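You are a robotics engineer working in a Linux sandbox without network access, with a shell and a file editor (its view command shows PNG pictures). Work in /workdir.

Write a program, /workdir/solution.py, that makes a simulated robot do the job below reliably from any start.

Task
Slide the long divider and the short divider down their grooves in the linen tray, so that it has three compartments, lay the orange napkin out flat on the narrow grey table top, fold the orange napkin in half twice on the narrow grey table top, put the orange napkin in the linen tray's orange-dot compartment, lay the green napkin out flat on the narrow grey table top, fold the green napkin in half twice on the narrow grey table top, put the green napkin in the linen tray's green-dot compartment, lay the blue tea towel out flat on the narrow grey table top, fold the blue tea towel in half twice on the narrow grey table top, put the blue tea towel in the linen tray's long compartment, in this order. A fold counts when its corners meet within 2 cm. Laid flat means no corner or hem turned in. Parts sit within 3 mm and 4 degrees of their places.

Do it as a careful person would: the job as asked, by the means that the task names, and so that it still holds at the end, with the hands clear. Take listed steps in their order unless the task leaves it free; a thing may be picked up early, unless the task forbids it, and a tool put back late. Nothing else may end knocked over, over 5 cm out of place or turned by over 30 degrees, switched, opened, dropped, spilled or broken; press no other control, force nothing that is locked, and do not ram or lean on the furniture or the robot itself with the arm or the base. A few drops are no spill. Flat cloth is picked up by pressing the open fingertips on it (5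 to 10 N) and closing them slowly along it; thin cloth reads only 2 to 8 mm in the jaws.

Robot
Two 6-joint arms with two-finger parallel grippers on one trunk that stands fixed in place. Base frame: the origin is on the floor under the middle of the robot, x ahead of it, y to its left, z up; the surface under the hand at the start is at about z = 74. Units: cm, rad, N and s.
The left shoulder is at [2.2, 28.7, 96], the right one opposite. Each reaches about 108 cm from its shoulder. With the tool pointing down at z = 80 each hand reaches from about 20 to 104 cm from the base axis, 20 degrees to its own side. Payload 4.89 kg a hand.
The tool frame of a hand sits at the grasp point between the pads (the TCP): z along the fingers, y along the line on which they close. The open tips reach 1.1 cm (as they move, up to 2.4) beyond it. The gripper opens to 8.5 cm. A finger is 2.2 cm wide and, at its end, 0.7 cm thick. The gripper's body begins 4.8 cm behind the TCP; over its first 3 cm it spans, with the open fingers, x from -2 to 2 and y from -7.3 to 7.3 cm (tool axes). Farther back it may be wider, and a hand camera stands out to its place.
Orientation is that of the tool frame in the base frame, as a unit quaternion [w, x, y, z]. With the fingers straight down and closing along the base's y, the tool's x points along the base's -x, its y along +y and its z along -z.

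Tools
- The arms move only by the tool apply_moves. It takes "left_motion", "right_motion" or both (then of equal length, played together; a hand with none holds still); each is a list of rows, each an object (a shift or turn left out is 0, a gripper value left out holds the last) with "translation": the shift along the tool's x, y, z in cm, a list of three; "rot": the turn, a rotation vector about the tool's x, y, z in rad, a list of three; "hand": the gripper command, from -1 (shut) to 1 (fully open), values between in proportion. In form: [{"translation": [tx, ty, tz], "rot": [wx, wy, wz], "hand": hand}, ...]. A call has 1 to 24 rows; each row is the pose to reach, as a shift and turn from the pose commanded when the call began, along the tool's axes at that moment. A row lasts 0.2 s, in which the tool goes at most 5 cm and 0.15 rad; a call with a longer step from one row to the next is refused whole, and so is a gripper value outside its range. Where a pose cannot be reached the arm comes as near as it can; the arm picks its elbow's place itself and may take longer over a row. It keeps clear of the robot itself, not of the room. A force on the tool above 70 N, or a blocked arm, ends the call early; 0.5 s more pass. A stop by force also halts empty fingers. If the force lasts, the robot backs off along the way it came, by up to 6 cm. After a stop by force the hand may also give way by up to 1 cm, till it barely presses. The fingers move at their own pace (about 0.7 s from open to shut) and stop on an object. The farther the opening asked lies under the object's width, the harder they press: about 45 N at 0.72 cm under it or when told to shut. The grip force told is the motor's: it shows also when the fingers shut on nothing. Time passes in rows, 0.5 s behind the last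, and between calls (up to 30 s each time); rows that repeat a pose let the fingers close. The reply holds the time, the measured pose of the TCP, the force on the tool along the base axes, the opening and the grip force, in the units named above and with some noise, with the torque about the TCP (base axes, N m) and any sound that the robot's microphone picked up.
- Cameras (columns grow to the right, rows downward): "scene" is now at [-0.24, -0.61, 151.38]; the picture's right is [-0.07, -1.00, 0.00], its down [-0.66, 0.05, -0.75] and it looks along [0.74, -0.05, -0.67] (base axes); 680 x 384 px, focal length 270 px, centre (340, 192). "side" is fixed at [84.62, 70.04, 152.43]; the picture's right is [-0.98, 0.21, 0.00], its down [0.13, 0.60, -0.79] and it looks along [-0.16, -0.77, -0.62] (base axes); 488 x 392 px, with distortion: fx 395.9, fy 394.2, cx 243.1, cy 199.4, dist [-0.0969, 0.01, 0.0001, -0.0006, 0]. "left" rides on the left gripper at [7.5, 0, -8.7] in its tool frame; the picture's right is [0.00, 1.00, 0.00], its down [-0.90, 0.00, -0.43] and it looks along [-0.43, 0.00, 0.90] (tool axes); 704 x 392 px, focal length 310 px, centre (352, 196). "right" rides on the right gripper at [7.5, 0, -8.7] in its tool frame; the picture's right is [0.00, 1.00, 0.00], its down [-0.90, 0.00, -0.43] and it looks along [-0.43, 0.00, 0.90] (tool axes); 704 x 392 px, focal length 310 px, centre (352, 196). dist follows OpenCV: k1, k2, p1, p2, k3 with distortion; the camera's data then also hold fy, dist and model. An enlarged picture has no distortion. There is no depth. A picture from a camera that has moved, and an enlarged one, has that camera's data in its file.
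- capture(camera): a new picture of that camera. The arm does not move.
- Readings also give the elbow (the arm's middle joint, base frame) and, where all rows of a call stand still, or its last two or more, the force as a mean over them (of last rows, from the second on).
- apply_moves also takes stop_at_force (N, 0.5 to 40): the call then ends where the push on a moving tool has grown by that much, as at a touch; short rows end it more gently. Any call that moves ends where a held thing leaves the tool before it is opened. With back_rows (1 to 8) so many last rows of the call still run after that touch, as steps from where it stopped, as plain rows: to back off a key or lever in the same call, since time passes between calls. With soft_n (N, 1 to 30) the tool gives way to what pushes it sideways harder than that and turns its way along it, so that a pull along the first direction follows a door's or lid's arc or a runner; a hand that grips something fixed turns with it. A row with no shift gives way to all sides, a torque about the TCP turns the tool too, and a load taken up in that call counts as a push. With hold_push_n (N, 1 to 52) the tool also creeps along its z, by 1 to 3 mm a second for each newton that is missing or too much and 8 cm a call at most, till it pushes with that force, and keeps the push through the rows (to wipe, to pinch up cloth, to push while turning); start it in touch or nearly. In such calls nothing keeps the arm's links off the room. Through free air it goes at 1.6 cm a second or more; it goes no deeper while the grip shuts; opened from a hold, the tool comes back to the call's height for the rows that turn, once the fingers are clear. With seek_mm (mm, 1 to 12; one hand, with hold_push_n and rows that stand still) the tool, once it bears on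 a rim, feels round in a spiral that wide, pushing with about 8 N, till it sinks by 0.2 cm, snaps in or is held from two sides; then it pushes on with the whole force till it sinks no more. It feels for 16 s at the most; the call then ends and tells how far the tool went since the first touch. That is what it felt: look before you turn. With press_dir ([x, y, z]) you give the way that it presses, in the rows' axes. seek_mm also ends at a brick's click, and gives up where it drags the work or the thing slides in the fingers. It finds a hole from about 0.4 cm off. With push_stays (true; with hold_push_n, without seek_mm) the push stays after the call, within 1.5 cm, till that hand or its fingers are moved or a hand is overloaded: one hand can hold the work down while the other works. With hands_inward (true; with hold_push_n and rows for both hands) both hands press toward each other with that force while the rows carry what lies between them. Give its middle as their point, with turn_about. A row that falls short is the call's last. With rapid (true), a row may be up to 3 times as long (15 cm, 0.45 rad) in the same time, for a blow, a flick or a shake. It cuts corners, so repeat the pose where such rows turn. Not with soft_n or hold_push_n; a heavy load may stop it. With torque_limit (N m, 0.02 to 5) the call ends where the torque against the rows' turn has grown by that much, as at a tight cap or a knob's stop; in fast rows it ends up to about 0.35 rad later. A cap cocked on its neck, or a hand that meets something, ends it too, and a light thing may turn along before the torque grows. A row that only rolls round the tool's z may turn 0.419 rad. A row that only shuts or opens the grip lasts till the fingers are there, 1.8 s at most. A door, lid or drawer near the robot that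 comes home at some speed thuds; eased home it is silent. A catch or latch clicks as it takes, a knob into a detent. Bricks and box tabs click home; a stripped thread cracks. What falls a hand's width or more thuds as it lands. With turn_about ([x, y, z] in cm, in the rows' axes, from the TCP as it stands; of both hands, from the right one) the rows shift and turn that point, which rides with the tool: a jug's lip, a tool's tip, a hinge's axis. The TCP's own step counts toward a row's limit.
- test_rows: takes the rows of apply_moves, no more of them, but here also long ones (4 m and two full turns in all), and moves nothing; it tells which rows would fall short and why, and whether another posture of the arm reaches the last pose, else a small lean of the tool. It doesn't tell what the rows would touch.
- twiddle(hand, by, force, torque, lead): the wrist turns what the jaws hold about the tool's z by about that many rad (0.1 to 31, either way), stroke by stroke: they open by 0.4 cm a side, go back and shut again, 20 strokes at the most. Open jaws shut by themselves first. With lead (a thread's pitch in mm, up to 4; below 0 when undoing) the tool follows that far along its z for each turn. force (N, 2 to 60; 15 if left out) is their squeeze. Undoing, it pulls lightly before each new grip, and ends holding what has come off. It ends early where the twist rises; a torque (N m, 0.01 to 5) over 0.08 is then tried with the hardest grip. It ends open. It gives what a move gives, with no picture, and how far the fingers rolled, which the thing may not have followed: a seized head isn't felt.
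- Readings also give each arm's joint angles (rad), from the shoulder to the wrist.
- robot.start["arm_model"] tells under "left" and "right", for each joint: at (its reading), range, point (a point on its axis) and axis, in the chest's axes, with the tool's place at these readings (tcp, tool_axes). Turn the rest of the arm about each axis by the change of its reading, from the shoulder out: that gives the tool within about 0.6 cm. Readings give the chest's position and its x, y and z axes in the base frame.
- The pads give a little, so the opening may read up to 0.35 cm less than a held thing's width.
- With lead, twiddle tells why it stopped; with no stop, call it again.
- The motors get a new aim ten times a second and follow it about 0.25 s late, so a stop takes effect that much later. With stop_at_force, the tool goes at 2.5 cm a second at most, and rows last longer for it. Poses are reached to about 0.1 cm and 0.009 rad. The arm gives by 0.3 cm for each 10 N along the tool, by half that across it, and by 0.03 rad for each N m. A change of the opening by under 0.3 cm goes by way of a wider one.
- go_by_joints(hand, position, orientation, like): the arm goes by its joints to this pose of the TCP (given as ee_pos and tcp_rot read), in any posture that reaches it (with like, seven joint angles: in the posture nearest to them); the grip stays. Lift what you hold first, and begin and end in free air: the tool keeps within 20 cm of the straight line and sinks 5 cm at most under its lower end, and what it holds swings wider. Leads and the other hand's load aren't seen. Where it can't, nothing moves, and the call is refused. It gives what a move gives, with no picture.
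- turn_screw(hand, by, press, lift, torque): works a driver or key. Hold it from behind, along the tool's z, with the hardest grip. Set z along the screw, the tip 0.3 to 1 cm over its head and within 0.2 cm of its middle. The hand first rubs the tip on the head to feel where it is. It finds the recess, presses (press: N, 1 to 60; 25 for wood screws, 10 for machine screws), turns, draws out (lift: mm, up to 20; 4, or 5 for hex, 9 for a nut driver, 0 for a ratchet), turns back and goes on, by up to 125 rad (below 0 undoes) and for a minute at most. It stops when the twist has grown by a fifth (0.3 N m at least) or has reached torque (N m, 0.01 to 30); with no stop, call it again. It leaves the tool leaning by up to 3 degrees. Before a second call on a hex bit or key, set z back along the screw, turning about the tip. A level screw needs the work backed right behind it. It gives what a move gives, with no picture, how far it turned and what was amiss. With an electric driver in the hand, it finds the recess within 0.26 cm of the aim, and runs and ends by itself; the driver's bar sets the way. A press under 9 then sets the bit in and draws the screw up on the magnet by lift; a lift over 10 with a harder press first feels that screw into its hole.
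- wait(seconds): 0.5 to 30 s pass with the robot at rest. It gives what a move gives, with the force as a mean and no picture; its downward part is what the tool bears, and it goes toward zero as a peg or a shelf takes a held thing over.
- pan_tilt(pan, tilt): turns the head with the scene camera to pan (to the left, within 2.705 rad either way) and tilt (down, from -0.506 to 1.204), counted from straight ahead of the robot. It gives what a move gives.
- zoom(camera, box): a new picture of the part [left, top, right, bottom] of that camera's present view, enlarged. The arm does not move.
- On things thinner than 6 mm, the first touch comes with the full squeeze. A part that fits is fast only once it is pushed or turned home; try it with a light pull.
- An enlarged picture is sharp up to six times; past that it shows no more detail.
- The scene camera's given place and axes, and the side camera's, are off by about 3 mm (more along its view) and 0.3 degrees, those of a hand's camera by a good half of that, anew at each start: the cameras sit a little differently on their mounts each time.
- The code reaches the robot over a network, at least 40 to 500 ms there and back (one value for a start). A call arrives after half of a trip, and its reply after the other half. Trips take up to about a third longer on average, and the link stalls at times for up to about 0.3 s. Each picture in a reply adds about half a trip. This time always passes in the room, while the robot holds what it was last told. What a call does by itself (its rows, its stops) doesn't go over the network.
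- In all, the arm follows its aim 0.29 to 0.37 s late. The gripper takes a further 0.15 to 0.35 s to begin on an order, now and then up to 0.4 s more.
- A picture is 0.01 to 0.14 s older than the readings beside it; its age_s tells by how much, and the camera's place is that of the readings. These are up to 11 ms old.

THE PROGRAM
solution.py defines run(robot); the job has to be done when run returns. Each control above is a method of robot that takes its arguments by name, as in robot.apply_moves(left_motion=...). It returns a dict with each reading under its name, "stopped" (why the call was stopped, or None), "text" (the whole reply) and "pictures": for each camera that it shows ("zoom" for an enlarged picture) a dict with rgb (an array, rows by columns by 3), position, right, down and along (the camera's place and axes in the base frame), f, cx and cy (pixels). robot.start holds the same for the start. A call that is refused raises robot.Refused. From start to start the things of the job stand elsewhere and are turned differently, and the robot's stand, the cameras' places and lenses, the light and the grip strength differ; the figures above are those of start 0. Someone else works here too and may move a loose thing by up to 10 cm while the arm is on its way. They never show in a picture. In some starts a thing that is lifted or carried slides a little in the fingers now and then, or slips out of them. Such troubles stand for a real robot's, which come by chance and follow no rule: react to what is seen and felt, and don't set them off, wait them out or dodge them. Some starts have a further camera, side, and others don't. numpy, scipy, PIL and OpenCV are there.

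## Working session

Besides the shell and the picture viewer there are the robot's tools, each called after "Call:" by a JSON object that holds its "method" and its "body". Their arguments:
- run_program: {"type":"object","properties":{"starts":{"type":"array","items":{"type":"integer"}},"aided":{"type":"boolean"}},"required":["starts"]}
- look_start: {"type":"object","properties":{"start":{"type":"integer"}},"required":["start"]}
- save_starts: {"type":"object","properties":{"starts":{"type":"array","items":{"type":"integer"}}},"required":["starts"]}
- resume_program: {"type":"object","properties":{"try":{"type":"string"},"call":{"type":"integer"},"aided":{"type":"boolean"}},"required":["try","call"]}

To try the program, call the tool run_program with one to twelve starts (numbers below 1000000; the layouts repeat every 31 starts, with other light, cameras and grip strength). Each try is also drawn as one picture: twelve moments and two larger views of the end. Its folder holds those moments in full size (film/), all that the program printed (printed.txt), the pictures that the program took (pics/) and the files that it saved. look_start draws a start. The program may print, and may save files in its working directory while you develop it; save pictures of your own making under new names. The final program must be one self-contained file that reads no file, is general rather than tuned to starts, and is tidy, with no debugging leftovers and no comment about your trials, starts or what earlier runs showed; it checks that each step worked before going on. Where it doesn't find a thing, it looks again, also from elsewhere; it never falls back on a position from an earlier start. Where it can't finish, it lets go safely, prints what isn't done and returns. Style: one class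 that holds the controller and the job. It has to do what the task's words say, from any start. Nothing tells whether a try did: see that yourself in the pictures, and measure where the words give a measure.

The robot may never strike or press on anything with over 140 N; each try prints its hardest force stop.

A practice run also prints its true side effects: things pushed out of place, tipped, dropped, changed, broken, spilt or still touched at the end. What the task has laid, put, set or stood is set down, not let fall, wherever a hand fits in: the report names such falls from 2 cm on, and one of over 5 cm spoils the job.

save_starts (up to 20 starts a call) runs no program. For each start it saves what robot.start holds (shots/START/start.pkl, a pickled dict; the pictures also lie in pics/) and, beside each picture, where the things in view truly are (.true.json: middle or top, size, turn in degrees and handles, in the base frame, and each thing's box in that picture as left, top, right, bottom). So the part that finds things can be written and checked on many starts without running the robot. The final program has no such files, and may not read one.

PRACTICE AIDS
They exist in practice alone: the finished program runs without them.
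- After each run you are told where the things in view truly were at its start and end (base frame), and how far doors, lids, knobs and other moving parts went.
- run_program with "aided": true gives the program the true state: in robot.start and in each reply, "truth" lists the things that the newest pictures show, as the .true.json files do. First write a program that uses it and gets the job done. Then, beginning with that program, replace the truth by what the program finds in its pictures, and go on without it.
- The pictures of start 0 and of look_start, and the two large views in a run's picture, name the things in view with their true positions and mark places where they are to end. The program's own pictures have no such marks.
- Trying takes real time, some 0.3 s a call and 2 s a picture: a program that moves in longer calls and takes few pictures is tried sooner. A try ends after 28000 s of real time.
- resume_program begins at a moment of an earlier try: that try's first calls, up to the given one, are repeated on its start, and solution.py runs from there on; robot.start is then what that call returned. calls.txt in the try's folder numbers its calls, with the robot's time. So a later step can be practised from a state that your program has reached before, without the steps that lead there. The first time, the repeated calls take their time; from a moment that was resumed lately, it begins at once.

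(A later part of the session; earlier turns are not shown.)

```bash
cd /workdir; for s in 4 8 10 13; do echo "=== $s"; cut -c1-260 runs/009_start$s/log.txt | grep -v -E " (spot|above|down|hang|laid|tips|stand|gripped|carried|put|taut) " ; done
```

```text
=== 4
   0.0     0 c0 p0 variant green napkin 1
  15.7    23 c9 p4 tray [81.19, -57.55, 4.73] 0.81 [-0.13, -0.06, -0.3] [0.09, 0.19, -0.02]
  21.2    31 c11 p5 divider [66.61, -10.37, 2.92] [0.59, 35.08] 1.0 79.35
  43.0    66 c19 p5 home [-0.07, 0.02, -0.29, -0.0, -0.01, -0.01] [0.3, -1.3, 1.3]
  48.9    76 c23 p6 tray True [81.14, -57.54, 4.73]
  48.9    76 c23 p6 TRUTH [[[81.2, -57.6, 76.5], -89.0, 0], [[81.1, -56.8, 77.0], -89.0, 0]]
  55.6    88 c27 p8 divider [69.93, -11.12, 2.92] [0.6, 17.3] 1.0 79.31
  79.8   126 c36 p8 home [0.11, 0.07, -0.0, 0.0, 0.0, -0.0] [-0.5, -0.1, 1.4]
  85.8   136 c40 p9 tray True [81.13, -57.53, 4.73]
  85.8   136 c40 p9 TRUTH [[[81.2, -57.6, 76.5], -89.0, 0], [[81.1, -48.0, 77.0], -179.0, 0]]
 159.5   342 c75 p15 STATE 0 235.75 [24.77, 14.87] [1.99, 4.22, 3.08, 5.08] [[78.6, 34.3, 74.1], [64.0, 24.1, 74.1], [72.0, 11.4, 74.1], [84.4, 20.6, 74.1]]
 159.5   342 c75 p15 spread 1 6 1 1 -1
 178.5   409 c77 p15 pinch left [65.72, 23.12, 74.31, 0.65, 0.14, -0.27] F [-0.75, 0.67, 5.19] gap 0.24 gf 4.6
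 178.5   409 c77 p15 pinch right [70.54, 13.35, 74.14, 0.56, -0.13, 0.27] F [-0.14, -1.03, 5.45] gap 0.02 gf 18.9
 184.7   445 c82 p15 pinch+ left [65.72, 23.12, 74.31, 0.65, 0.14, -0.27] F [0.91, 1.44, 7.03] gap 0.24 gf 4.4
 184.7   445 c82 p15 pinch+ right [70.54, 13.35, 74.14, 0.56, -0.13, 0.27] F [-0.35, -0.72, 4.99] gap 0.02 gf 19.0
 199.8   512 c86 p16 stretched False 39.83 [[99.3, 24.5, 84.3], [92.1, 17.3, 85.2], [99.6, 11.6, 79.3], [106.7, 18.3, 79.2]]
 212.0   567 c93 p19 STATE 1 237.56 [29.65, 12.08] [6.02, 4.77, 2.45, 1.71] [[65.1, 18.5, 74.7], [62.0, 13.3, 74.5], [89.4, 6.4, 77.2], [86.5, 17.2, 75.2]]
 212.0   567 c93 p19 spread 0 2 0 1 1
 228.7   640 c95 p19 pinch left [85.06, 17.17, 74.53, -1.2, -0.2, -0.12] F [0.26, 0.4, 5.84] gap 0.24 gf 6.0
 228.7   640 c95 p19 pinch right [73.25, 10.26, 74.37, -0.21, 0.2, 0.13] F [-0.51, -0.33, 5.33] gap 0.2 gf 8.1
 234.8   670 c100 p19 pinch+ left [85.06, 17.17, 74.53, -1.2, -0.2, -0.12] F [-0.31, 0.2, 6.86] gap 0.24 gf 6.1
 234.8   670 c100 p19 pinch+ right [73.26, 10.26, 74.37, -0.21, 0.2, 0.13] F [-0.71, -0.24, 5.65] gap 0.2 gf 8.9
 241.6   706 c103 p20    STOP stopped in row 13 (left hand): the held thing left the tool; the commanded pose is now the measured one
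 241.6   706 c103 p20 stretched True 20.75 [[65.2, -3.8, 91.6], [57.5, -12.7, 94.9], [64.7, -21.9, 99.6], [74.2, -10.0, 94.6]]
 253.1   759 c110 p23 STATE 2 218.31 [14.6, 22.23] [8.47, 0.8, 1.84, 3.35] [[87.4, 0.7, 74.4], [87.2, -21.0, 74.1], [96.0, -21.3, 74.7], [93.5, -2.6, 74.4]]
 253.1   759 c110 p23 spread 0 3 1 1 -1
 265.6   820 c112 p23 pinch left [88.47, -0.69, 74.14, 1.0, 0.08, -0.07] F [-0.81, 0.37, 4.95] gap 0.2 gf 6.8
 265.6   820 c112 p23 pinch right [88.21, -19.61, 74.28, -0.67, -0.0, 0.02] F [0.78, 0.43, 5.78] gap 0.23 gf 6.3
 271.7   848 c117 p23 pinch+ left [88.47, -0.68, 74.14, 1.0, 0.08, -0.07] F [-1.08, 0.63, 6.14] gap 0.2 gf 6.5
 271.7   848 c117 p23 pinch+ right [88.21, -19.61, 74.28, -0.67, -0.0, 0.02] F [1.26, -0.45, 4.94] gap 0.23 gf 6.1
 278.4   881 c120 p24 stretched True 26.61 [[97.4, 9.3, 107.0], [97.8, -22.6, 86.1], [98.2, -22.9, 89.2], [98.2, 8.8, 105.5]]
 289.7   921 c127 p27 STATE 3 697.88 [27.38, 27.05] [1.39, 0.86, 2.81, 1.51] [[61.7, 8.3, 76.0], [59.5, -16.1, 74.2], [85.4, -20.3, 74.1], [87.6, 6.0, 74.1]]
 289.7   921 c127 p27 spread 1 2 1 1 1
 302.0   953 c129 p27 pinch left [86.36, 4.76, 74.11, -0.86, 0.01, -0.0] F [-0.84, -1.51, 5.45] gap 0.22 gf 7.5
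 302.0   953 c129 p27 pinch right [84.19, -19.15, 74.12, 0.86, 0.01, 0.0] F [-0.6, 1.28, 4.75] gap 0.01 gf 18.8
 308.1   974 c134 p27 pinch+ left [86.36, 4.76, 74.11, -0.86, 0.01, -0.0] F [-1.51, -1.57, 6.73] gap 0.22 gf 7.7
 308.1   974 c134 p27 pinch+ right [84.19, -19.15, 74.12, 0.86, 0.01, 0.0] F [-0.6, 1.57, 5.26] gap 0.01 gf 18.6
 318.8  1010 c138 p28 stretched False 39.77 [[67.8, 22.4, 84.1], [55.6, 16.3, 77.9], [59.1, 9.8, 74.1], [73.6, 12.2, 80.7]]
 331.1  1063 c145 p31 STATE 4 254.88 [30.68, 14.38] [8.69, 7.91, 1.26, 0.66] [[94.1, 17.0, 74.5], [75.2, 20.3, 74.3], [72.1, 3.6, 75.2], [99.0, 12.2, 74.1]]
 331.1  1063 c145 p31 drag 1 1
 342.6  1092 c148 p31 pinch left [98.67, 12.56, 74.36, 1.4, 0.24, -0.07] F [-0.9, 0.28, 4.44] gap 0.21 gf 14.7
 348.7  1115 c153 p31 pinch+ left [98.67, 12.56, 74.36, 1.4, 0.24, -0.07] F [-1.17, 0.42, 4.95] gap 0.21 gf 15.5
 367.4  1185 c162 p34 STATE 5 329.69 [23.82, 22.9] [1.22, 1.88, 13.38, 2.88] [[86.0, 3.3, 74.1], [62.7, -2.6, 74.3], [80.1, -16.5, 75.5], [86.7, -19.3, 74.6]]
=== 8
   0.0     0 c0 p0 variant blue tea towel 1
  17.0    24 c9 p4 tray [81.32, -58.11, 4.7] 0.8 [-0.0, 0.04, 0.2] [0.04, -0.1, 0.12]
  22.2    31 c11 p5 divider [67.45, -8.01, 0.26] [0.59, 35.07] 1.0 79.35
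  44.7    67 c19 p5 home [0.02, 0.03, 0.01, -0.0, -0.0, -0.01] [0.9, 0.5, 0.0]
  50.1    77 c23 p6 tray True [81.29, -58.12, 4.7]
  50.1    77 c23 p6 TRUTH [[[81.3, -58.1, 76.5], -91.0, 0], [[81.3, -57.4, 77.0], -91.0, 0]]
  57.9    89 c27 p8 divider [71.1, -7.06, 0.26] [1.15, 17.12] 0.86 79.06
  84.3   130 c36 p8 home [0.05, 0.04, -0.02, -0.0, -0.0, 0.0] [0.8, -0.1, 0.8]
  90.7   140 c40 p9 tray True [81.26, -58.12, 4.7]
  90.7   140 c40 p9 TRUTH [[[81.3, -58.1, 76.5], -91.0, 0], [[81.4, -48.6, 77.0], 179.0, 0]]
 184.8   418 c80 p15 STATE 0 288.38 [25.1, 16.84] [7.67, 2.69, 3.53, 3.37] [[78.4, 12.4, 74.9], [78.5, 0.8, 77.1], [96.5, -3.5, 74.1], [93.7, 11.6, 74.8]]
 184.8   418 c80 p15 spread 2 5 1 0 1
 197.7   490 c82 p15 pinch left [81.99, 13.39, 74.36, -0.1, 0.0, -0.0] F [-0.54, 0.31, 4.77] gap 0.31 gf 5.9
 197.7   490 c82 p15 pinch right [96.77, -2.19, 74.4, 0.03, 0.3, 0.14] F [-0.67, -1.23, 5.22] gap 0.21 gf 12.4
 204.3   524 c87 p15 pinch+ left [81.99, 13.39, 74.36, -0.1, 0.0, -0.0] F [-0.73, 0.78, 6.04] gap 0.31 gf 5.5
 204.3   524 c87 p15 pinch+ right [96.77, -2.19, 74.4, 0.03, 0.3, 0.14] F [-0.54, -0.96, 6.27] gap 0.21 gf 12.2
 221.9   603 c91 p16 stretched True 50.44 [[64.9, 25.3, 115.8], [63.0, -25.4, 115.8], [63.9, -26.3, 116.6], [68.2, 25.0, 112.0]]
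 236.6   656 c98 p19 STATE 1 828.44 [29.77, 44.82] [16.75, 5.64, 4.34, 0.99] [[96.7, 27.4, 74.2], [76.7, -8.4, 74.5], [102.3, -22.3, 74.1], [101.9, 24.0, 76.0]]
 236.6   656 c98 p19 spread 0 1 1 1 1
 249.5   706 c100 p19 pinch left [102.16, 23.38, 74.55, -0.91, 0.28, -0.06] F [-0.23, -0.93, 5.36] gap 0.28 gf 31.7
 249.5   706 c100 p19 pinch right [102.61, -20.69, 74.49, 0.37, 0.32, 0.07] F [-0.41, 1.37, 5.31] gap 0.24 gf 6.5
 256.3   747 c105 p19 pinch+ left [102.17, 23.37, 74.55, -0.91, 0.28, -0.06] F [0.3, -1.02, 6.26] gap 0.28 gf 32.3
 256.3   747 c105 p19 pinch+ right [102.61, -20.69, 74.49, 0.37, 0.32, 0.07] F [-0.63, 1.78, 5.54] gap 0.24 gf 7.2
 264.1   790 c108 p20 stretched True 48.57 [[64.6, 27.1, 113.2], [61.3, 26.4, 112.5], [64.1, -25.4, 116.1], [66.2, -23.4, 116.3]]
 279.1   861 c115 p23 STATE 2 831.31 [30.11, 45.55] [16.59, 6.59, 3.52, 1.19] [[95.0, 29.9, 74.2], [76.6, -8.9, 74.4], [103.7, -19.5, 74.2], [100.0, 25.4, 75.1]]
 279.1   861 c115 p23 spread 0 3 1 1 -1
 297.3   935 c117 p23 pinch left [95.06, 28.24, 74.13, 0.15, 0.0, -0.01] F [-0.6, -2.13, 5.67] gap 0.24 gf 31.8
 297.3   935 c117 p23 pinch right [77.98, -8.42, 74.15, -1.18, 0.01, 0.0] F [0.89, 0.84, 5.3] gap 0.11 gf 13.2
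 304.0   972 c122 p23 pinch+ left [95.07, 28.24, 74.13, 0.15, 0.0, -0.01] F [-1.24, -3.98, 5.18] gap 0.24 gf 32.3
 304.0   972 c122 p23 pinch+ right [77.98, -8.42, 74.15, -1.18, 0.01, 0.0] F [2.01, 1.99, 6.65] gap 0.11 gf 13.6
 308.5  1001 c124 p24    STOP stopped in row 13 (right hand): the held thing left the tool; the commanded pose is now the measured one
 308.5  1001 c124 p24 Traceback (most recent call last):
  File "solution.py", line 1041, in run
    b.note('spread',i,j,int(true[i]),int(true[j]),plan[1]); b.spread(*plan,cloth); break
                                                            ~~~~~~~~^^^^^^^^^^^^^
  File "solution.py", line 856, in spread
    self.move(**{hand: route[1:] for hand, route in routes.items()})
    ~~~~~~~~~^^^^^^^^^^^^^^^^^^^^^^^^^^^^^^^^^^^^^^^^^^^^^^^^^^^^^^^
  File "solution.py", line 562, in move
    raise Trouble(stopped)
<run_path>.Trouble: stopped in row 13 (right hand): the held thing left the tool; the commanded pose is now the measured one

=== 10
   0.0     0 c0 p0 variant orange napkin 2
  15.8    24 c9 p4 tray [83.19, -55.68, 1.61] 0.77 [0.03, -0.11, 0.05] [0.12, -0.1, 0.12]
  20.4    31 c11 p5 divider [66.04, -9.28, 3.1] [0.63, 35.06] 1.0 79.34
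  40.9    66 c19 p5 home [0.71, -0.04, 0.5, -0.0, 0.05, -0.0] [-2.5, 2.0, 31.4]
  57.9   101 c20 p5 seek [0.68, -0.03, 0.49, -0.0, 0.05, -0.0] clock: 57.9
left_ee_pos: [50.11, 31.83, 107.26]
left_tcp_rot: [0.0, 0.0, 1.0, 0.0]
left_contact_force: [0.4, -0.2, 1.3]
left_mean force: [0.06, -0.02, 0.0]
left_moment: [0.01, 0.01, 0.02]
left_finger_gap: 8.54
left_grip_force: 0.1
left_joint angles: [-0.073, -0.127, 0.0, 1.869, 1.744, 1.571, -0.073]
  59.2   104 c21 p5 home [0.69, -0.03, 0.49, 0.0, 0.05, -0.0] [-1.4, -0.5, 3.9]
  76.6   138 c22 p5 seek [0.78, 0.01, 0.47, 0.0, 0.05, -0.01] clock: 76.6
left_ee_pos: [50.1, 31.83, 107.26]
left_tcp_rot: [0.0, 0.0, 1.0, 0.0]
left_contact_force: [0.3, 0.0, -0.2]
left_mean force: [0.05, 0.04, 0.01]
left_moment: [-0.01, 0.01, 0.0]
left_finger_gap: 8.54
left_grip_force: 0.1
left_joint angles: [-0.073, -0.127, 0.0, 1.869, 1.744, 1.571, -0.073]

  77.9   141 c23 p5 home [0.81, 0.02, 0.48, -0.0, 0.05, -0.0] [-1.0, -0.3, 3.5]
  95.1   168 c24 p5 seek [0.82, 0.07, 0.44, -0.01, 0.04, -0.0] clock: 95.1
left_ee_pos: [50.1, 31.83, 107.26]
left_tcp_rot: [0.0, 0.0, 1.0, 0.0]
left_contact_force: [-0.3, -0.1, 0.3]
left_mean force: [-0.03, 0.04, -0.02]
left_moment: [-0.03, 0.02, 0.01]
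left_finger_gap: 8.54
left_grip_force: 0.0
left_joint angles: [-0.073, -0.127, 0.0, 1.869, 1.744, 1.571, -0.0
 101.0   177 c28 p6 tray True [82.92, -55.57, 1.6]
 101.0   177 c28 p6 TRUTH [[[82.9, -55.6, 76.5], 92.0, 0], [[84.1, -56.3, 79.2], 92.0, 8]]
 107.7   188 c32 p8 divider [69.68, -9.45, 3.1] [1.11, 17.16] 0.86 79.11
 132.0   224 c41 p8 home [-0.22, 0.25, -0.74, 0.0, -0.01, -0.02] [-0.6, -1.0, -0.9]
 137.8   232 c45 p9 tray True [82.92, -55.57, 1.6]
 137.8   232 c45 p9 TRUTH [[[82.9, -55.6, 76.5], 92.0, 0], [[82.7, -64.5, 77.0], -178.0, 0]]
 144.8   244 c49 p11 Traceback (most recent call last):
  File "solution.py", line 1007, in run
    b.carry_stand(b.locate_stand(views),compose(b.tray,(8,0,0)),TRAY_FLOOR_Z)
    ~~~~~~~~~~~~~^^^^^^^^^^^^^^^^^^^^^^^^^^^^^^^^^^^^^^^^^^^^^^^^^^^^^^^^^^^^
  File "solution.py", line 757, in carry_stand
    place = self.locate_stand([view])
  File "solution.py", line 752, in locate_stand

=== 13
   0.0     0 c0 p0 variant green napkin 2
  17.9    24 c9 p4 tray [82.3, -59.13, 4.69] 0.8 [0.03, -0.02, 0.02] [0.15, -0.06, 0.01]
  23.3    32 c11 p5 divider [69.16, -8.83, 2.93] [0.6, 35.03] 1.0 79.32
  45.0    66 c19 p5 home [0.08, -0.06, 0.24, 0.0, -0.01, -0.0] [-2.4, 2.1, 25.0]
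  51.0    76 c23 p6 tray True [82.25, -59.12, 4.69]
  51.0    76 c23 p6 TRUTH [[[82.3, -59.2, 76.5], -91.0, 0], [[82.2, -58.5, 77.0], -91.0, 0]]
  57.4    87 c27 p8 divider [72.52, -9.54, 2.93] [0.59, 17.28] 1.0 79.27
  79.9   125 c36 p8 home [0.08, -0.04, -0.06, 0.01, 0.0, -0.0] [-0.1, 0.2, 1.0]
  86.0   134 c40 p9 tray True [82.26, -59.17, 4.69]
  86.0   134 c40 p9 TRUTH [[[82.3, -59.2, 76.5], -91.0, 0], [[82.5, -49.6, 77.0], 179.0, 0]]
 149.4   329 c71 p15 STATE 0 242.12 [24.94, 14.88] [1.86, 4.27, 3.07, 5.2] [[78.6, 34.3, 74.1], [64.0, 24.1, 74.1], [72.0, 11.4, 74.1], [84.4, 20.6, 74.1]]
 149.4   329 c71 p15 spread 1 5 1 1 -1
 170.6   379 c73 p15 pinch left [65.51, 24.04, 74.37, 0.76, 0.13, -0.27] F [-1.51, 0.36, 5.49] gap 0.23 gf 7.1
 170.6   379 c73 p15 pinch right [70.59, 13.4, 74.14, 0.6, -0.14, 0.27] F [-0.1, -0.86, 5.66] gap 0.0 gf 27.3
 176.4   400 c78 p15 pinch+ left [65.51, 24.04, 74.37, 0.76, 0.13, -0.27] F [-0.42, 0.32, 5.76] gap 0.23 gf 6.8
 176.4   400 c78 p15 pinch+ right [70.58, 13.41, 74.14, 0.6, -0.14, 0.27] F [-0.84, -0.5, 6.48] gap 0.0 gf 28.1
 192.7   472 c82 p16 stretched False 39.71 [[100.6, 26.2, 85.8], [91.6, 17.4, 84.7], [93.9, 9.7, 85.1], [106.9, 17.6, 80.1]]
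 202.3   531 c89 p19 STATE 1 329.5 [32.0, 16.88] [8.29, 9.43, 1.58, 0.57] [[64.8, 18.7, 75.3], [62.7, 12.3, 74.6], [92.0, 6.5, 75.6], [86.2, 24.7, 74.1]]
 202.3   531 c89 p19 spread 1 2 1 1 1
 214.2   587 c91 p19 pinch left [86.52, 23.67, 74.37, -0.67, 0.05, -0.13] F [0.59, 0.69, 5.11] gap 0.0 gf 29.2
 214.2   587 c91 p19 pinch right [92.19, 8.6, 74.56, 0.77, 0.25, 0.31] F [-0.61, 0.58, 5.8] gap 0.14 gf 20.0
 226.8   637 c95 p20 stretched False 39.71 [[64.2, -16.4, 82.0], [55.1, -29.2, 79.7], [59.7, -31.9, 82.8], [68.5, -18.4, 83.9]]
 238.2   673 c102 p23 STATE 2 387.5 [34.33, 16.26] [8.61, 4.77, 4.85, 0.57] [[94.2, -18.2, 74.2], [65.7, -24.2, 74.1], [73.6, -32.3, 75.1], [99.8, -26.3, 75.0]]
 238.2   673 c102 p23 drag 2 1
 252.6   703 c105 p23 pinch right [100.43, -25.41, 74.35, 0.85, 0.2, 0.03] F [-0.61, -0.04, 5.11] gap 0.16 gf 4.7
 258.4   720 c110 p23 pinch+ right [100.43, -25.41, 74.35, 0.85, 0.2, 0.03] F [-0.6, 0.17, 6.3] gap 0.16 gf 4.9
 274.8   782 c119 p26 STATE 3 276.44 [29.68, 15.63] [2.29, 1.59, 11.04, 3.71] [[85.9, 7.0, 75.3], [62.7, -4.3, 74.7], [62.4, -7.4, 75.3], [92.3, -2.3, 74.9]]
 274.8   782 c119 p26 drag 0 1
 286.5   805 c122 p26 pinch right [63.31, -5.86, 74.15, -0.68, -0.0, 0.0] F [0.25, 0.17, 4.17] gap 0.94 gf 34.1
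 302.6   872 c131 p29 STATE 4 335.75 [26.22, 20.12] [2.49, 1.14, 11.0, 5.17] [[86.2, 3.2, 74.1], [62.4, -1.4, 74.6], [71.4, -11.4, 76.7], [89.8, -9.2, 74.1]]
 302.6   872 c131 p29 drag 2 1
 317.6   908 c134 p29 pinch left [85.17, 1.91, 74.11, -0.69, 0.0, -0.0] F [-0.66, 0.1, 4.55] gap 0.04 gf 1.2
 323.4   927 c139 p29 pinch+ left [85.17, 1.91, 74.11, -0.69, 0.0, -0.0] F [-1.06, 0.11, 5.84] gap 0.04 gf 0.5
 340.0   961 c148 p32 STATE 5 334.5 [26.7, 19.15] [5.71, 10.36, 1.48, 2.33] [[86.7, 3.4, 74.1], [63.0, -1.4, 74.1], [83.1, -15.9, 76.1], [90.4, -8.8, 74.1]]
```

```bash
cd /workdir; for s in 14 16 17 9; do echo "=== $s"; cut -c1-260 runs/009_start$s/log.txt | grep -v -E " (spot|above|hang|laid|tips|stand|gripped|carried|put|taut|pinch) " ; done
```

```text
=== 14
   0.0     0 c0 p0 variant blue tea towel 2
  19.1    24 c9 p4 tray [83.18, -60.19, 3.23] 0.81 [0.04, 0.22, -0.39] [0.03, -0.02, 0.48]
  24.2    32 c11 p5 divider [66.83, -19.08, 3.0] [0.59, 34.99] 1.0 79.29
  44.5    64 c18 p5 down [0.01, -0.02, 3.24, 0.0, 0.0, 0.01] [-0.9, 0.5, -0.3]
  46.9    68 c19 p5 down [0.0, -0.02, 0.38, 0.0, 0.0, 0.01] [0.5, -0.1, -0.5]
  48.5    72 c20 p5 home [0.0, -0.04, -0.01, 0.0, 0.0, 0.0] [0.2, 0.6, 0.1]
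  54.9    83 c24 p6 tray True [83.19, -60.2, 3.23]
  54.9    83 c24 p6 TRUTH [[[83.1, -60.2, 76.5], -174.0, 0], [[83.9, -60.1, 77.0], -175.0, 0]]
  61.8    94 c28 p8 divider [70.21, -19.52, 3.0] [0.6, 17.25] 1.0 79.23
  79.0   122 c34 p8 down [-0.05, 0.04, 3.29, 0.01, 0.01, 0.0] [-1.4, -0.1, 0.5]
  81.6   127 c35 p8 down [-0.07, 0.07, 0.36, 0.01, 0.01, 0.0] [-0.3, 0.1, -0.5]
  83.1   130 c36 p8 home [-0.08, 0.1, -0.04, 0.01, 0.0, -0.0] [-0.1, -0.4, 0.5]
  89.4   140 c40 p9 tray True [83.18, -60.21, 3.23]
  89.4   140 c40 p9 TRUTH [[[83.1, -60.2, 76.5], -174.0, 0], [[92.6, -59.3, 77.0], -84.0, 0]]
 182.4   419 c82 p15 STATE 0 285.94 [25.38, 16.72] [7.57, 2.68, 3.69, 3.78] [[78.4, 12.4, 74.9], [78.5, 0.8, 77.1], [96.5, -3.5, 74.1], [93.7, 11.6, 74.8]]
 182.4   419 c82 p15 drag 5 1
 204.7   521 c90 p15 pinch+ left [79.22, 11.18, 74.35, -1.58, 0.0, -0.0] F [-0.98, -0.21, 6.11] gap 0.32 gf 11.3
 222.8   612 c99 p18 STATE 1 365.94 [32.24, 17.68] [7.45, 2.33, 9.16, 1.26] [[89.7, -0.2, 74.1], [62.3, 3.7, 74.2], [63.2, -2.8, 75.3], [92.0, -11.7, 74.5]]
 222.8   612 c99 p18 drag 1 1
 244.6   677 c107 p18 pinch+ right [91.87, -11.14, 74.28, 0.83, 0.03, 0.01] F [-1.93, -0.14, 6.34] gap 0.29 gf 12.5
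 262.1   759 c116 p21 STATE 2 367.5 [26.11, 22.74] [0.69, 1.35, 11.03, 8.01] [[83.2, 12.7, 75.8], [61.2, -0.6, 74.3], [79.2, -10.2, 75.4], [86.5, -11.1, 74.1]]
 262.1   759 c116 p21 spread 0 2 1 1 1
 280.8   856 c123 p21 pinch+ left [83.46, 11.54, 74.25, -0.49, 0.01, -0.0] F [-1.59, 0.22, 7.21] gap 0.37 gf 8.0
 280.8   856 c123 p21 pinch+ right [85.91, -10.01, 74.25, 0.75, 0.0, 0.0] F [-1.14, -0.33, 5.5] gap 0.2 gf 30.2
 288.9   910 c126 p22 stretched True 28.55 [[63.7, 15.9, 116.5], [63.2, -16.0, 115.0], [65.3, -15.4, 115.5], [69.0, 12.6, 114.2]]
 301.1   970 c133 p25 STATE 3 501.06 [34.79, 25.14] [1.27, 1.89, 12.67, 12.07] [[96.6, 14.6, 75.5], [72.5, -6.0, 75.5], [98.0, -15.1, 74.1], [104.3, 8.5, 74.1]]
 301.1   970 c133 p25 drag 3 1
 330.4  1027 c145 p28 STATE 4 508.25 [35.51, 25.13] [1.54, 1.77, 12.64, 12.77] [[98.5, 14.5, 75.6], [72.5, -5.9, 75.5], [98.0, -15.1, 74.1], [103.8, 11.2, 74.3]]
 330.4  1027 c145 p28 drag 1 1
 350.9  1116 c153 p28 pinch+ right [98.42, -13.93, 74.45, 0.12, 0.23, 0.07] F [-0.74, -0.03, 6.52] gap 0.36 gf 9.6
 370.0  1191 c162 p31 STATE 5 355.94 [29.08, 17.04] [1.63, 5.21, 5.39, 3.32] [[63.2, 2.0, 74.5], [65.1, -7.8, 75.6], [84.0, -13.9, 75.5], [90.4, 0.6, 74.9]]
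=== 16
   0.0     0 c0 p0 variant orange napkin 3
  16.7    24 c9 p4 tray [82.5, -59.13, 4.64] 0.8 [-0.2, 0.07, -0.31] [-0.06, -0.05, 0.49]
  22.3    33 c11 p5 divider [66.86, -14.26, 3.09] [0.59, 34.97] 0.94 79.28
  40.9    61 c17 p5 down [0.01, -0.02, 3.2, 0.0, 0.0, -0.0] [0.5, 0.3, -0.8]
  43.5    66 c18 p5 down [0.0, 0.01, 0.38, 0.0, 0.0, -0.0] [-0.3, -0.5, -0.5]
  45.4    69 c19 p5 home [0.01, 0.01, -0.01, 0.0, 0.0, -0.0] [-0.3, 0.8, 0.7]
  51.1    78 c23 p6 tray True [82.48, -59.13, 4.64]
  51.1    78 c23 p6 TRUTH [[[82.5, -59.1, 76.5], -94.0, 0], [[82.6, -58.4, 77.0], -94.0, 0]]
  58.1    90 c27 p8 divider [70.57, -14.37, 3.09] [1.16, 17.07] 0.86 78.97
  79.0   117 c34 p8 down [-0.03, 0.03, 3.32, -0.0, -0.01, 0.0] [-0.9, -0.5, -0.9]
  81.8   121 c35 p8 down [-0.05, 0.02, 0.42, -0.0, -0.0, 0.0] [-0.8, -0.3, -1.1]
  83.9   124 c36 p8 home [-0.05, 0.06, -0.5, -0.0, -0.01, 0.0] [-0.3, -0.6, 1.9]
  91.0   134 c40 p9 tray True [82.46, -59.15, 4.64]
  91.0   134 c40 p9 TRUTH [[[82.5, -59.1, 76.5], -94.0, 0], [[83.1, -49.6, 77.0], 176.0, 0]]
 143.9   263 c65 p15 STATE 0 183.81 [16.78, 13.84] [3.44, 0.29, 2.35, 2.59] [[84.7, -8.7, 74.1], [73.9, -16.8, 74.8], [82.8, -24.8, 75.0], [93.1, -14.8, 74.4]]
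 143.9   263 c65 p15 drag 0 1
 179.6   359 c77 p18 STATE 1 270.75 [27.23, 13.36] [3.5, 4.19, 2.87, 3.98] [[65.0, -0.6, 74.1], [62.5, -7.8, 74.7], [84.5, -18.9, 74.5], [87.7, -12.5, 74.1]]
 179.6   359 c77 p18 spread 1 5 1 1 1
 201.9   466 c84 p18 pinch+ left [65.81, -2.46, 74.14, 0.25, 0.0, 0.0] F [1.08, 0.01, 5.72] gap 0.16 gf 9.0
 201.9   466 c84 p18 pinch+ right [86.03, -12.84, 74.25, 1.73, -0.01, -0.0] F [-1.83, -0.26, 6.03] gap 0.04 gf 1.5
 203.9   475 c86 p19    STOP stopped in row 3 (left hand): the held thing left the tool; the commanded pose is now the measured one
 203.9   475 c86 p19 Traceback (most recent call last):
  File "solution.py", line 1041, in run
    b.note('spread',i,j,int(true[i]),int(true[j]),plan[1]); b.spread(*plan,cloth); break
                                                            ~~~~~~~~^^^^^^^^^^^^^
  File "solution.py", line 856, in spread
    self.move(**{hand: route[1:] for hand, route in routes.items()})
    ~~~~~~~~~^^^^^^^^^^^^^^^^^^^^^^^^^^^^^^^^^^^^^^^^^^^^^^^^^^^^^^^
  File "solution.py", line 562, in move
    raise Trouble(stopped)
<run_path>.Trouble: stopped in row 3 (left hand): the held thing left the tool; the commanded pose is now the measured one

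=== 17
   0.0     0 c0 p0 variant green napkin 3
  14.6    21 c9 p4 tray [81.74, -58.04, 4.76] 0.81 [0.12, 0.09, 0.05] [0.24, 0.02, 0.19]
  19.4    28 c11 p5 divider [64.91, -15.4, 0.09] [0.6, 35.09] 1.0 79.36
  35.4    54 c17 p5 down [0.02, -0.05, 3.31, 0.0, 0.0, 0.0] [-0.1, 1.6, 0.1]
  37.9    59 c18 p5 down [0.04, -0.04, 0.33, 0.0, 0.0, -0.0] [-0.1, -0.2, -1.0]
  39.2    62 c19 p5 home [0.07, -0.05, -0.01, 0.0, 0.0, -0.0] [-0.7, 0.3, 0.6]
  43.5    69 c23 p6 tray True [81.69, -58.02, 4.76]
  43.5    69 c23 p6 TRUTH [[[81.8, -58.0, 76.5], -87.0, 0], [[81.8, -57.3, 77.0], -87.0, 0]]
  49.5    78 c27 p8 divider [68.3, -15.08, 0.09] [0.61, 17.28] 1.0 79.27
  67.9   106 c34 p8 down [0.06, -0.02, 3.41, 0.0, -0.0, -0.03] [-0.4, 3.6, 2.1]
  70.4   110 c35 p8 down [0.1, -0.02, 1.37, 0.0, 0.0, -0.02] [0.9, 1.4, 21.6]
  71.9   113 c36 p8 home [0.1, -0.1, -0.08, -0.0, 0.0, -0.02] [-1.6, -0.2, 20.7]
  78.3   121 c40 p9 tray True [81.74, -58.06, 4.76]
  78.3   121 c40 p9 TRUTH [[[81.8, -58.0, 76.5], -87.0, 0], [[81.3, -48.6, 79.3], -177.0, 15]]
 143.8   302 c75 p15 STATE 0 240.62 [24.96, 14.83] [1.78, 4.26, 3.3, 5.18] [[78.6, 34.3, 74.1], [64.0, 24.1, 74.1], [72.0, 11.4, 74.1], [84.4, 20.6, 74.1]]
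 143.8   302 c75 p15 spread 1 5 1 1 -1
 164.8   384 c82 p15 pinch+ left [65.79, 23.7, 74.37, 0.78, 0.14, -0.26] F [-1.08, 0.2, 5.9] gap 0.23 gf 8.4
 164.8   384 c82 p15 pinch+ right [71.13, 13.56, 74.14, 0.55, -0.14, 0.27] F [-1.23, -0.39, 6.47] gap 0.0 gf 17.7
 178.9   454 c86 p16 stretched False 39.69 [[98.4, 24.4, 78.3], [92.5, 18.2, 81.1], [98.1, 9.4, 85.0], [106.1, 16.3, 86.3]]
 190.1   513 c93 p19 STATE 1 348.44 [23.67, 24.8] [0.74, 14.61, 1.1, 1.55] [[65.9, 19.0, 75.7], [61.5, 13.8, 75.0], [80.8, 3.1, 74.1], [91.1, 23.1, 76.9]]
 190.1   513 c93 p19 drag 0 1
 208.6   556 c101 p19 pinch+ left [80.78, 4.4, 74.14, 0.41, 0.0, -0.0] F [-1.05, 0.51, 5.7] gap 0.0 gf 0.9
 226.4   581 c110 p22 STATE 2 346.56 [24.24, 24.38] [0.98, 15.08, 1.5, 1.85] [[63.4, 17.8, 74.1], [61.9, 13.0, 75.0], [81.0, 2.8, 74.1], [91.2, 22.9, 76.7]]
 226.4   581 c110 p22 spread 0 1 1 1 1
 243.9   684 c117 p22 pinch+ left [91.99, 22.53, 74.35, -0.83, 0.01, 0.0] F [-1.66, -0.12, 7.0] gap 0.39 gf 6.4
 243.9   684 c117 p22 pinch+ right [80.79, 4.62, 74.12, 0.35, 0.01, 0.01] F [0.13, 1.97, 5.16] gap 0.21 gf 3.3
 255.7   765 c121 p23 stretched False 39.52 [[63.8, -15.0, 75.4], [59.3, -24.8, 82.1], [64.5, -29.9, 79.3], [70.3, -22.3, 80.9]]
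 266.4   837 c128 p26 STATE 3 317.12 [31.27, 16.0] [10.29, 0.51, 3.41, 0.87] [[100.1, -19.6, 75.0], [68.3, -16.9, 74.4], [75.5, -31.1, 75.3], [102.2, -23.9, 74.2]]
 266.4   837 c128 p26 drag 3 1
 285.8   891 c136 p26 pinch+ right [69.73, -17.53, 74.12, 1.02, 0.0, -0.0] F [0.32, -0.73, 6.14] gap 0.25 gf 7.6
 303.5   957 c145 p29 STATE 4 246.12 [33.87, 11.89] [5.64, 6.67, 1.71, 2.98] [[62.3, -3.0, 74.1], [62.8, -7.3, 74.1], [95.7, -12.9, 74.1], [92.9, -7.6, 75.1]]
 303.5   957 c145 p29 drag 2 1
 323.9  1014 c153 p29 pinch+ right [94.51, -11.08, 74.26, 0.82, 0.12, 0.05] F [1.04, 0.06, 5.32] gap 0.01 gf 1.1
 340.9  1048 c162 p32 STATE 5 260.12 [35.87, 12.0] [6.38, 7.16, 2.2, 2.73] [[61.6, -3.4, 74.1], [63.1, -7.9, 74.1], [97.0, -13.6, 74.2], [93.8, -8.2, 74.2]]
=== 9
   0.0     0 c0 p0 variant blue tea towel 3
  17.9    26 c9 p4 tray [82.62, -55.98, 4.71] 0.76 [-0.01, 0.06, 0.03] [0.15, 0.08, 0.04]
  21.5    32 c11 p5 divider [61.59, -33.25, 3.09] [0.6, 34.28] 1.0 78.8
  36.9    57 c17 p5 down [-0.16, 0.43, 4.31, -0.0, -0.0, -0.0] [-2.8, 0.8, 18.5]
  39.9    63 c18 p5 down [-0.16, 0.42, 0.73, -0.0, -0.02, 0.0] [-1.5, 1.0, 22.7]
  41.5    66 c19 p5 home [-0.43, 0.59, -2.12, -0.0, -0.06, 0.0] [-0.7, -0.4, 4.4]
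  46.9    76 c23 p6 tray True [82.59, -56.0, 4.71]
  46.9    76 c23 p6 TRUTH [[[82.6, -56.0, 76.5], -90.0, 0], [[82.0, -54.7, 79.2], -90.0, 8]]
  54.2    88 c27 p8 divider [68.79, -15.96, 3.14] [1.18, 17.07] 0.82 78.97
  72.9   117 c34 p8 down [0.09, -0.06, 3.24, -0.0, 0.0, -0.01] [0.5, -0.3, 3.0]
  75.3   122 c35 p8 down [0.08, -0.01, 1.46, 0.0, 0.01, 0.0] [-0.6, -1.5, 23.5]
  76.9   126 c36 p8 home [0.06, 0.01, -0.16, 0.0, 0.01, 0.01] [0.9, 0.6, 22.7]
  83.6   136 c40 p9 tray True [82.62, -56.0, 4.71]
  83.6   136 c40 p9 TRUTH [[[82.6, -56.0, 76.5], -90.0, 0], [[82.7, -46.4, 80.3], -180.0, 26]]
 116.6   184 c58 p13    STOP stopped in row 1 (right hand): the force on the tool passed its limit at 70 N (the readings are from after the stop); the commanded pose is 
 154.5   300 c76 p15 STATE 0 284.94 [24.88, 16.85] [7.65, 2.62, 3.57, 3.18] [[78.4, 12.4, 74.9], [78.5, 0.8, 77.1], [96.5, -3.5, 74.1], [93.7, 11.6, 74.8]]
 154.5   300 c76 p15 drag 5 1
 175.1   346 c84 p15 pinch+ left [79.06, 11.46, 74.34, -1.67, 0.0, 0.0] F [-1.49, 0.57, 6.25] gap 0.35 gf 5.8
 194.3   458 c93 p18 STATE 1 347.62 [33.84, 14.84] [2.98, 8.96, 1.78, 5.46] [[63.7, 3.4, 74.7], [63.4, -1.3, 74.9], [95.7, -8.5, 74.1], [95.1, -0.9, 74.1]]
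 194.3   458 c93 p18 drag 5 1
 230.1   567 c105 p21 STATE 2 378.31 [36.55, 14.93] [3.43, 8.53, 1.76, 5.41] [[61.7, 3.7, 74.2], [61.2, -2.3, 74.6], [95.7, -8.5, 74.1], [95.1, -1.0, 74.1]]
 230.1   567 c105 p21 drag 1 1
 249.4   622 c113 p21 pinch+ right [94.64, -7.26, 74.3, 0.87, 0.17, 0.07] F [-1.4, 0.3, 5.86] gap 0.01 gf 14.4
 268.4   665 c122 p24 STATE 3 392.44 [37.7, 15.25] [4.39, 8.62, 1.79, 5.53] [[61.9, 3.7, 74.2], [61.2, -2.3, 74.4], [96.9, -9.1, 74.1], [95.8, -1.6, 74.1]]
 268.4   665 c122 p24 drag 2 1
 300.6   791 c134 p27 STATE 4 439.44 [31.53, 19.44] [6.04, 2.62, 9.08, 5.41] [[89.4, 7.4, 74.5], [63.1, 1.1, 75.2], [75.8, -10.8, 75.5], [96.1, 1.6, 74.1]]
 300.6   791 c134 p27 spread 1 2 1 1 1
 325.1   918 c141 p28 stretched False 51.95 [[70.7, -13.9, 74.1], [58.5, -27.7, 98.0], [66.7, -30.3, 76.9], [71.2, -14.6, 75.3]]
 337.9   986 c148 p31 STATE 5 333.75 [34.87, 18.92] [1.39, 1.93, 3.09, 12.42] [[69.9, -13.8, 74.3], [64.5, -28.4, 74.7], [99.6, -27.3, 74.1], [100.3, -23.1, 75.0]]
```

```bash
cd /workdir; ls runs/009_start0 runs/009_start4; cat dev/mont.py; cat src/e2.py src/e3.py src/e4.py | cut -c1-220
```

```text
runs/009_start0:
calls.txt
film
film.png
log.txt
p001_left_survey.json
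p001_left_survey.png
p002_right_survey.json
p002_right_survey.png
p003_right_look_at.json
p003_right_look_at.png
p004_right_look_at.json
p004_right_look_at.png
p005_right_look_at.json
p005_right_look_at.png
p006_right_look_at.json
p006_right_look_at.png
p007_right_look_at.json
p007_right_look_at.png
p008_right_look_at.json
p008_right_look_at.png
p009_right_look_at.json
p009_right_look_at.png
p010_right_look_at.json
p010_right_look_at.png
p011_right_look_at.json
p011_right_look_at.png
p012_left_survey.json
p012_left_survey.png
p013_right_survey.json
p013_right_survey.png
p014_left_state.json
p014_left_state.png
p015_right_state.json
p015_right_state.png
p016_left_pinched.json
p016_left_pinched.png
p017_sceneZ_taut.json
p017_sceneZ_taut.png
p018_left_state.json
p018_left_state.png
p019_right_state.json
p019_right_state.png
p020_left_pinched.json
p020_left_pinched.png
p021_sceneZ_taut.json
p021_sceneZ_taut.png
p022_left_state.json
p022_left_state.png
p023_right_state.json
p023_right_state.png
p024_sceneZ_fold1held.json
p024_sceneZ_fold1held.png
p025_left_fold1held.json
p025_left_fold1held.png
p026_left_fold1.json
p026_left_fold1.png
p027_right_fold1.json
p027_right_fold1.png
p028_sceneZ_fold2held.json
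p028_sceneZ_fold2held.png
p029_left_fold2.json
p029_left_fold2.png
p030_right_fold2.json
p030_right_fold2.png
p031_sceneZ_packet.json
p031_sceneZ_packet.png
p032_left_put.json
p032_left_put.png
p033_right_put.json
p033_right_put.png
pics
printed.txt
solution.py

runs/009_start4:
calls.txt
film
film.png
log.txt
p001_left_survey.json
p001_left_survey.png
p002_right_survey.json
p002_right_survey.png
p003_right_look_at.json
p003_right_look_at.png
p004_right_look_at.json
p004_right_look_at.png
p005_right_look_at.json
p005_right_look_at.png
p006_right_look_at.json
p006_right_look_at.png
p007_right_look_at.json
p007_right_look_at.png
p008_right_look_at.json
p008_right_look_at.png
p009_right_look_at.json
p009_right_look_at.png
p010_right_look_at.json
p010_right_look_at.png
p011_right_look_at.json
p011_right_look_at.png
p012_left_survey.json
p012_left_survey.png
p013_right_survey.json
p013_right_survey.png
p014_left_state.json
p014_left_state.png
p015_right_state.json
p015_right_state.png
p016_left_pinched.json
p016_left_pinched.png
p017_sceneZ_taut.json
p017_sceneZ_taut.png
p018_left_state.json
p018_left_state.png
p019_right_state.json
p019_right_state.png
p020_left_pinched.json
p020_left_pinched.png
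p021_sceneZ_taut.json
p021_sceneZ_taut.png
p022_left_state.json
p022_left_state.png
p023_right_state.json
p023_right_state.png
p024_left_pinched.json
p024_left_pinched.png
p025_sceneZ_taut.json
p025_sceneZ_taut.png
p026_left_state.json
p026_left_state.png
p027_right_state.json
p027_right_state.png
p028_left_pinched.json
p028_left_pinched.png
p029_sceneZ_taut.json
p029_sceneZ_taut.png
p030_left_state.json
p030_left_state.png
p031_right_state.json
p031_right_state.png
p032_sceneZ_hung.json
p032_sceneZ_hung.png
p033_left_state.json
p033_left_state.png
p034_right_state.json
p034_right_state.png
pics
printed.txt
solution.py
import sys,cv2,numpy as np
def mont(files,out,cols,scale=1.0,labels=None):
    ims=[cv2.imread(f) if isinstance(f,str) else f for f in files]
    h=max(i.shape[0] for i in ims); w=max(i.shape[1] for i in ims)
    rows=(len(ims)+cols-1)//cols
    M=np.zeros((rows*h,cols*w,3),np.uint8)
    for k,i in enumerate(ims):
        i=i.copy()
        if labels: cv2.putText(i,str(labels[k]),(5,22),0,0.7,(0,0,255),2)
        M[k//cols*h:k//cols*h+i.shape[0],k%cols*w:k%cols*w+i.shape[1]]=i
    if scale!=1: M=cv2.resize(M,None,fx=scale,fy=scale,interpolation=cv2.INTER_AREA)
    cv2.imwrite(out,M)
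if __name__=='__main__':
    mont(sys.argv[4:],sys.argv[1],int(sys.argv[2]),float(sys.argv[3]),[f.split('/')[-1][:-4] for f in sys.argv[4:]])
def run(robot):
    b=Base(robot)
    print('abs start',time.time())
    T={t['name']:t for t in robot.start['truth']}
    c=np.array(T['linen tray']['centre']); s=np.array(T['divider stand']['centre'])
    b.move(right=([c[0]-8,c[1],110],down(0,0.44,np.pi),8.5),left=([55,30,105],down(0),8.5))
    b.call('capture',camera='right')
    b.move(right=([c[0],c[1],95],down(0),8.5))
    b.call('capture',camera='right')
    b.call('zoom',camera='right',box=[282,0,422,78])
    b.move(right=([s[0]+3,s[1],90],down(0),8.5))
    b.call('capture',camera='right')
    b.call('zoom',camera='right',box=[282,90,422,168])
    b.call('capture',camera='scene')
    g=[t for t in b.last['truth'] if t['name']=='green napkin'][0]
    k=np.array(max(g['corners'],key=lambda p:p[1]))
    d=np.array(g['centre'])-k; d[2]=0; d/=np.linalg.norm(d)
    p=k+d*2.0
    yaw=np.arctan2(d[1],d[0])
    yaw=(yaw+np.pi/2)%np.pi-np.pi/2
    b.move(left=([p[0],p[1],85],down(yaw),4.0),right=([55,-30,105],down(0),8.5))
    b.call('capture',camera='left')
    b.move(left=([p[0],p[1],77.2],down(yaw),4.0))
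    b.move(left=([p[0],p[1],75],down(yaw),4.0),step=0.5,opt=dict(stop_at_force=4)); b.show('left')
    b.move(left=(None,None,0),hold=3,opt=dict(hold_push_n=6)); b.show('left')
    b.call('capture',camera='left')
    b.move(left=[([p[0],p[1],100],None),([72,15,122],down(0))]); b.show('left')
    r=b.call('capture',camera='scene')
    print([t for t in r['truth'] if t['name']=='green napkin'])
    r=b.call('zoom',camera='scene',box=[150,40,400,220])
    r=b.call('capture',camera='side')
    print('abs end',time.time())
NAMES=['orange napkin','green napkin','blue tea towel']
def run(robot):
    b=Base(robot)
    v={0:0,1:1,2:2,3:3,4:4,7:5,8:6,10:7,13:8,14:9,16:10,17:11}[b.layout]
    name=NAMES[v%3]; air=(v//3)%2==0
    b.log('variant',v,name,air)
    for n in NAMES[1:]:
        if n!=name:
            c=np.array(b.T[n]['centre'])
            b.move(left=(xyz(c,92),down(0),6),right=b.rest('right'))
            b.pinch({'left':(c,0.)},gap=6,closing=1)
            b.move(left=[(xyz(c,100),),([45,40,100],down(0)),(None,None,8.5)])
    c=np.array(b.T[name]['centre'])
    A='right' if name==NAMES[0] else 'left'; B=OTHER[A]
    b.move(**{A:(xyz(c,92),down(0),3),B:b.rest(B)})
    b.pinch({A:(c,0.)},gap=3,closing=1)
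    big=name==NAMES[2]
    def hang(h,z,roll=0.,y=8):
        p=np.array([76,y,z]); return (p,down(azim(h,p),1.0 if big else 0.75)@rot([0,0,1],roll))
    b.move(**{A:[(xyz(c,105),),hang(A,132 if big else 122)]},hold=3)
    b.scene_zoom('hang0',[76,8,110],25)
    def take(h,tip,inward,tag):
        R=down(azim(h,tip),1.25)
        p=tip+inward-R[:,2]*0.9
        b.move(**{h:(p-R[:,2]*14,R,7)})
        b.snap(tag+'_pre',h)
        k=b.corners(name); tip=k[np.argmin(np.linalg.norm(k-tip,axis=1))]
        p=tip+inward-R[:,2]*0.9
        b.move(**{h:[(p,R,7),(p,R,0)]},step=3)
        b.show(tag,h)
        b.snap(tag+'_post',h)
    k=b.corners(name); b.log(k,b.pose(A)[0]); i=int(np.argmin(k[:,2]))
    take(B,k[i],np.array([0,0,1.5]),'low')
    pa,Ra=b.pose(A); pb,Rb=b.pose(B); d=np.linalg.norm(pa-pb)
    mid=(pa[2]+pb[2])/2+5
    b.move(**{A:[([76,8+SIDE[A]*16,pa[2]-3],),([76,8+SIDE[A]*16,mid],),(None,None,8.5),([62,8+SIDE[A]*30,mid],down(azim(A,[76,8]),1.2))],
              B:[(pb+[0,0,6],),(xyz([76,8-SIDE[A]*max(0,d*0.7-16)],mid),hang(B,mid)[1]),(None,),(None,)]})
    top=140 if big else 126
    Rl=down(azim(A,[76,8]),1.57)
    b.move(**{B:hang(B,top),A:(np.array([76,8,top-33])-Rl[:,2]*32,Rl,8.5)},hold=3)
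    for roll in (0,0.8,1.6):
        if roll: b.move(**{B:hang(B,top,roll*SIDE[B])},hold=3)
        b.scene_zoom('hang1',[76,8,top-24],30)
        b.snap('hang1',A)
        b.log('hang',b.corners(name),b.pose(B)[0])
    b.move(**{B:hang(B,top)},hold=3)
    b.scene_zoom('hang1',[76,8,top-24],30)
    k=b.corners(name); pb=b.pose(B)[0]
    dist=np.linalg.norm(k-pb,axis=1); o=np.argsort(dist); i=o[0]
    def lay(width,length):
        y=20 if not big else 14
        Rh={h:down(SIDE[h]*-0.35,0.9) for h in HANDS}; Rd={h:down(SIDE[h]*-0.35,0.5) for h in HANDS}
        b.move(**{h:([80,y+SIDE[h]*(width/2-3),TABLE+length+5],Rh[h]) for h in HANDS})
        b.move(**{h:([96,y+SIDE[h]*(width/2-1.5),TABLE+length+4],Rh[h]) for h in HANDS},hold=2)
        b.scene_zoom('two',[96,y,92],30); b.log('two',b.corners(name)); b.show('two',*HANDS)
        b.move(**{h:[([91,y+SIDE[h]*(width/2-1.5),TABLE+length-3],Rh[h]),([72,y+SIDE[h]*(width/2-1.5),TABLE+10],Rd[h]),([63,y+SIDE[h]*(width/2-1.5),TABLE+7.5],Rd[h]),(None,None,5)] for h in HANDS},step=3.5)
        b.move(**{h:([57,y+SIDE[h]*(width/2),TABLE+15],) for h in HANDS})
        b.move(left=b.overhead('left',[83,y]),right=b.rest('right'))
        b.snap('laid','left'); b.log('laid',b.corners(name))
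    if air:
        j=min(o[1:3],key=lambda j:dist[j]) if not big else o[2]
        if not big: j=min(o[1:3],key=lambda j:(k[j]-pb)@Rl[:,2])
        inward=unit(xyz(pb-k[j],0))*1.2+[0,0,0.3]
        take(A,k[j],inward,'side')
        lay(dist[j],dist[o[1]] if big else dist[j])
    else:
        L=dist.max()
        s=SIDE[B]; y0=-8 if s>0 else 36; y1=36 if s>0 else -6
        b.move(**{A:b.rest(A)})
        R=b.lean(B,[86,y0,TABLE+L+3],azim(B,[86,y0]),least=0.7)
        b.move(**{B:[([84,y0,TABLE+L+3],R),([84,y0+s*8,TABLE+L-6],R),([84,y1-s*6,TABLE+12],b.lean(B,[84,y1,TABLE+10],azim(B,[84,y1]))),([84,y1,TABLE+3.5],),(None,None,6),([80,y1,TABLE+14],)]})
        b.move(left=b.overhead('left',[83,16]),right=b.rest('right'))
        b.snap('dragged','left'); b.log('dragged',b.corners(name))
        b.scene_zoom('dragged',[83,16,74],22)
LinenJob.setup=lambda s:None
def run(robot):
    b=Dev(robot)
    t=b.T['linen tray']; place=np.array([*t['centre'][:2],np.radians(t['yaw'])])
    b.move(left=[(b.viewpoint('left',[82,8],48,0,0.4),OPEN)],right=[(b.viewpoint('right',[82,-55],52,0,0.35),OPEN)])
    b.look('left'); b.look('right'); b.look('scene')
    b.move(left=[pose([52,35],105)])
    s=b.T['divider stand']; sp=np.array([*s['centre'][:2],np.radians(s['yaw'])])
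    out=arm_bearing('right',place[:2])
    for yaw in (-1.57,0,1.57):
        b.move(right=[b.viewpoint('right',place,36,out+yaw,0.28)]); v=b.look('right')
    for k,pt in enumerate([(-0.4,17.3,78),(-0.4,-17.3,78),(-17.9,0,78)]):
        b.zoom_at(v,'right',placed(place,pt),1.5)
    for yaw,h in ((1.57,30),(0,28),(-1.57,30)):
        b.move(right=[b.viewpoint('right',sp[:2]+[0,0],h,sp[2]+yaw,0.3 if yaw else 0)]); v=b.look('right')
    L=b.T['long divider']; lp=np.array([*L['centre'][:2],np.radians(L['yaw'])])
    b.move(right=[b.viewpoint('right',lp[:2]+[0,-10],20,lp[2],0.7)]); v=b.look('right')
    b.zoom_at(v,'right',placed(lp,(0,-16.5,77)),3.5)
    b.zoom_at(v,'right',placed(lp,(0,0,77)),3.5)
```

```bash
cd /workdir; python3 dev/mont.py /tmp/m.png 4 0.6 runs/009_start0/p0{15,16,17,19,20,21,23,24,25,27,28,29,30,31,32,33}*.png
```

```text
(no output)
```

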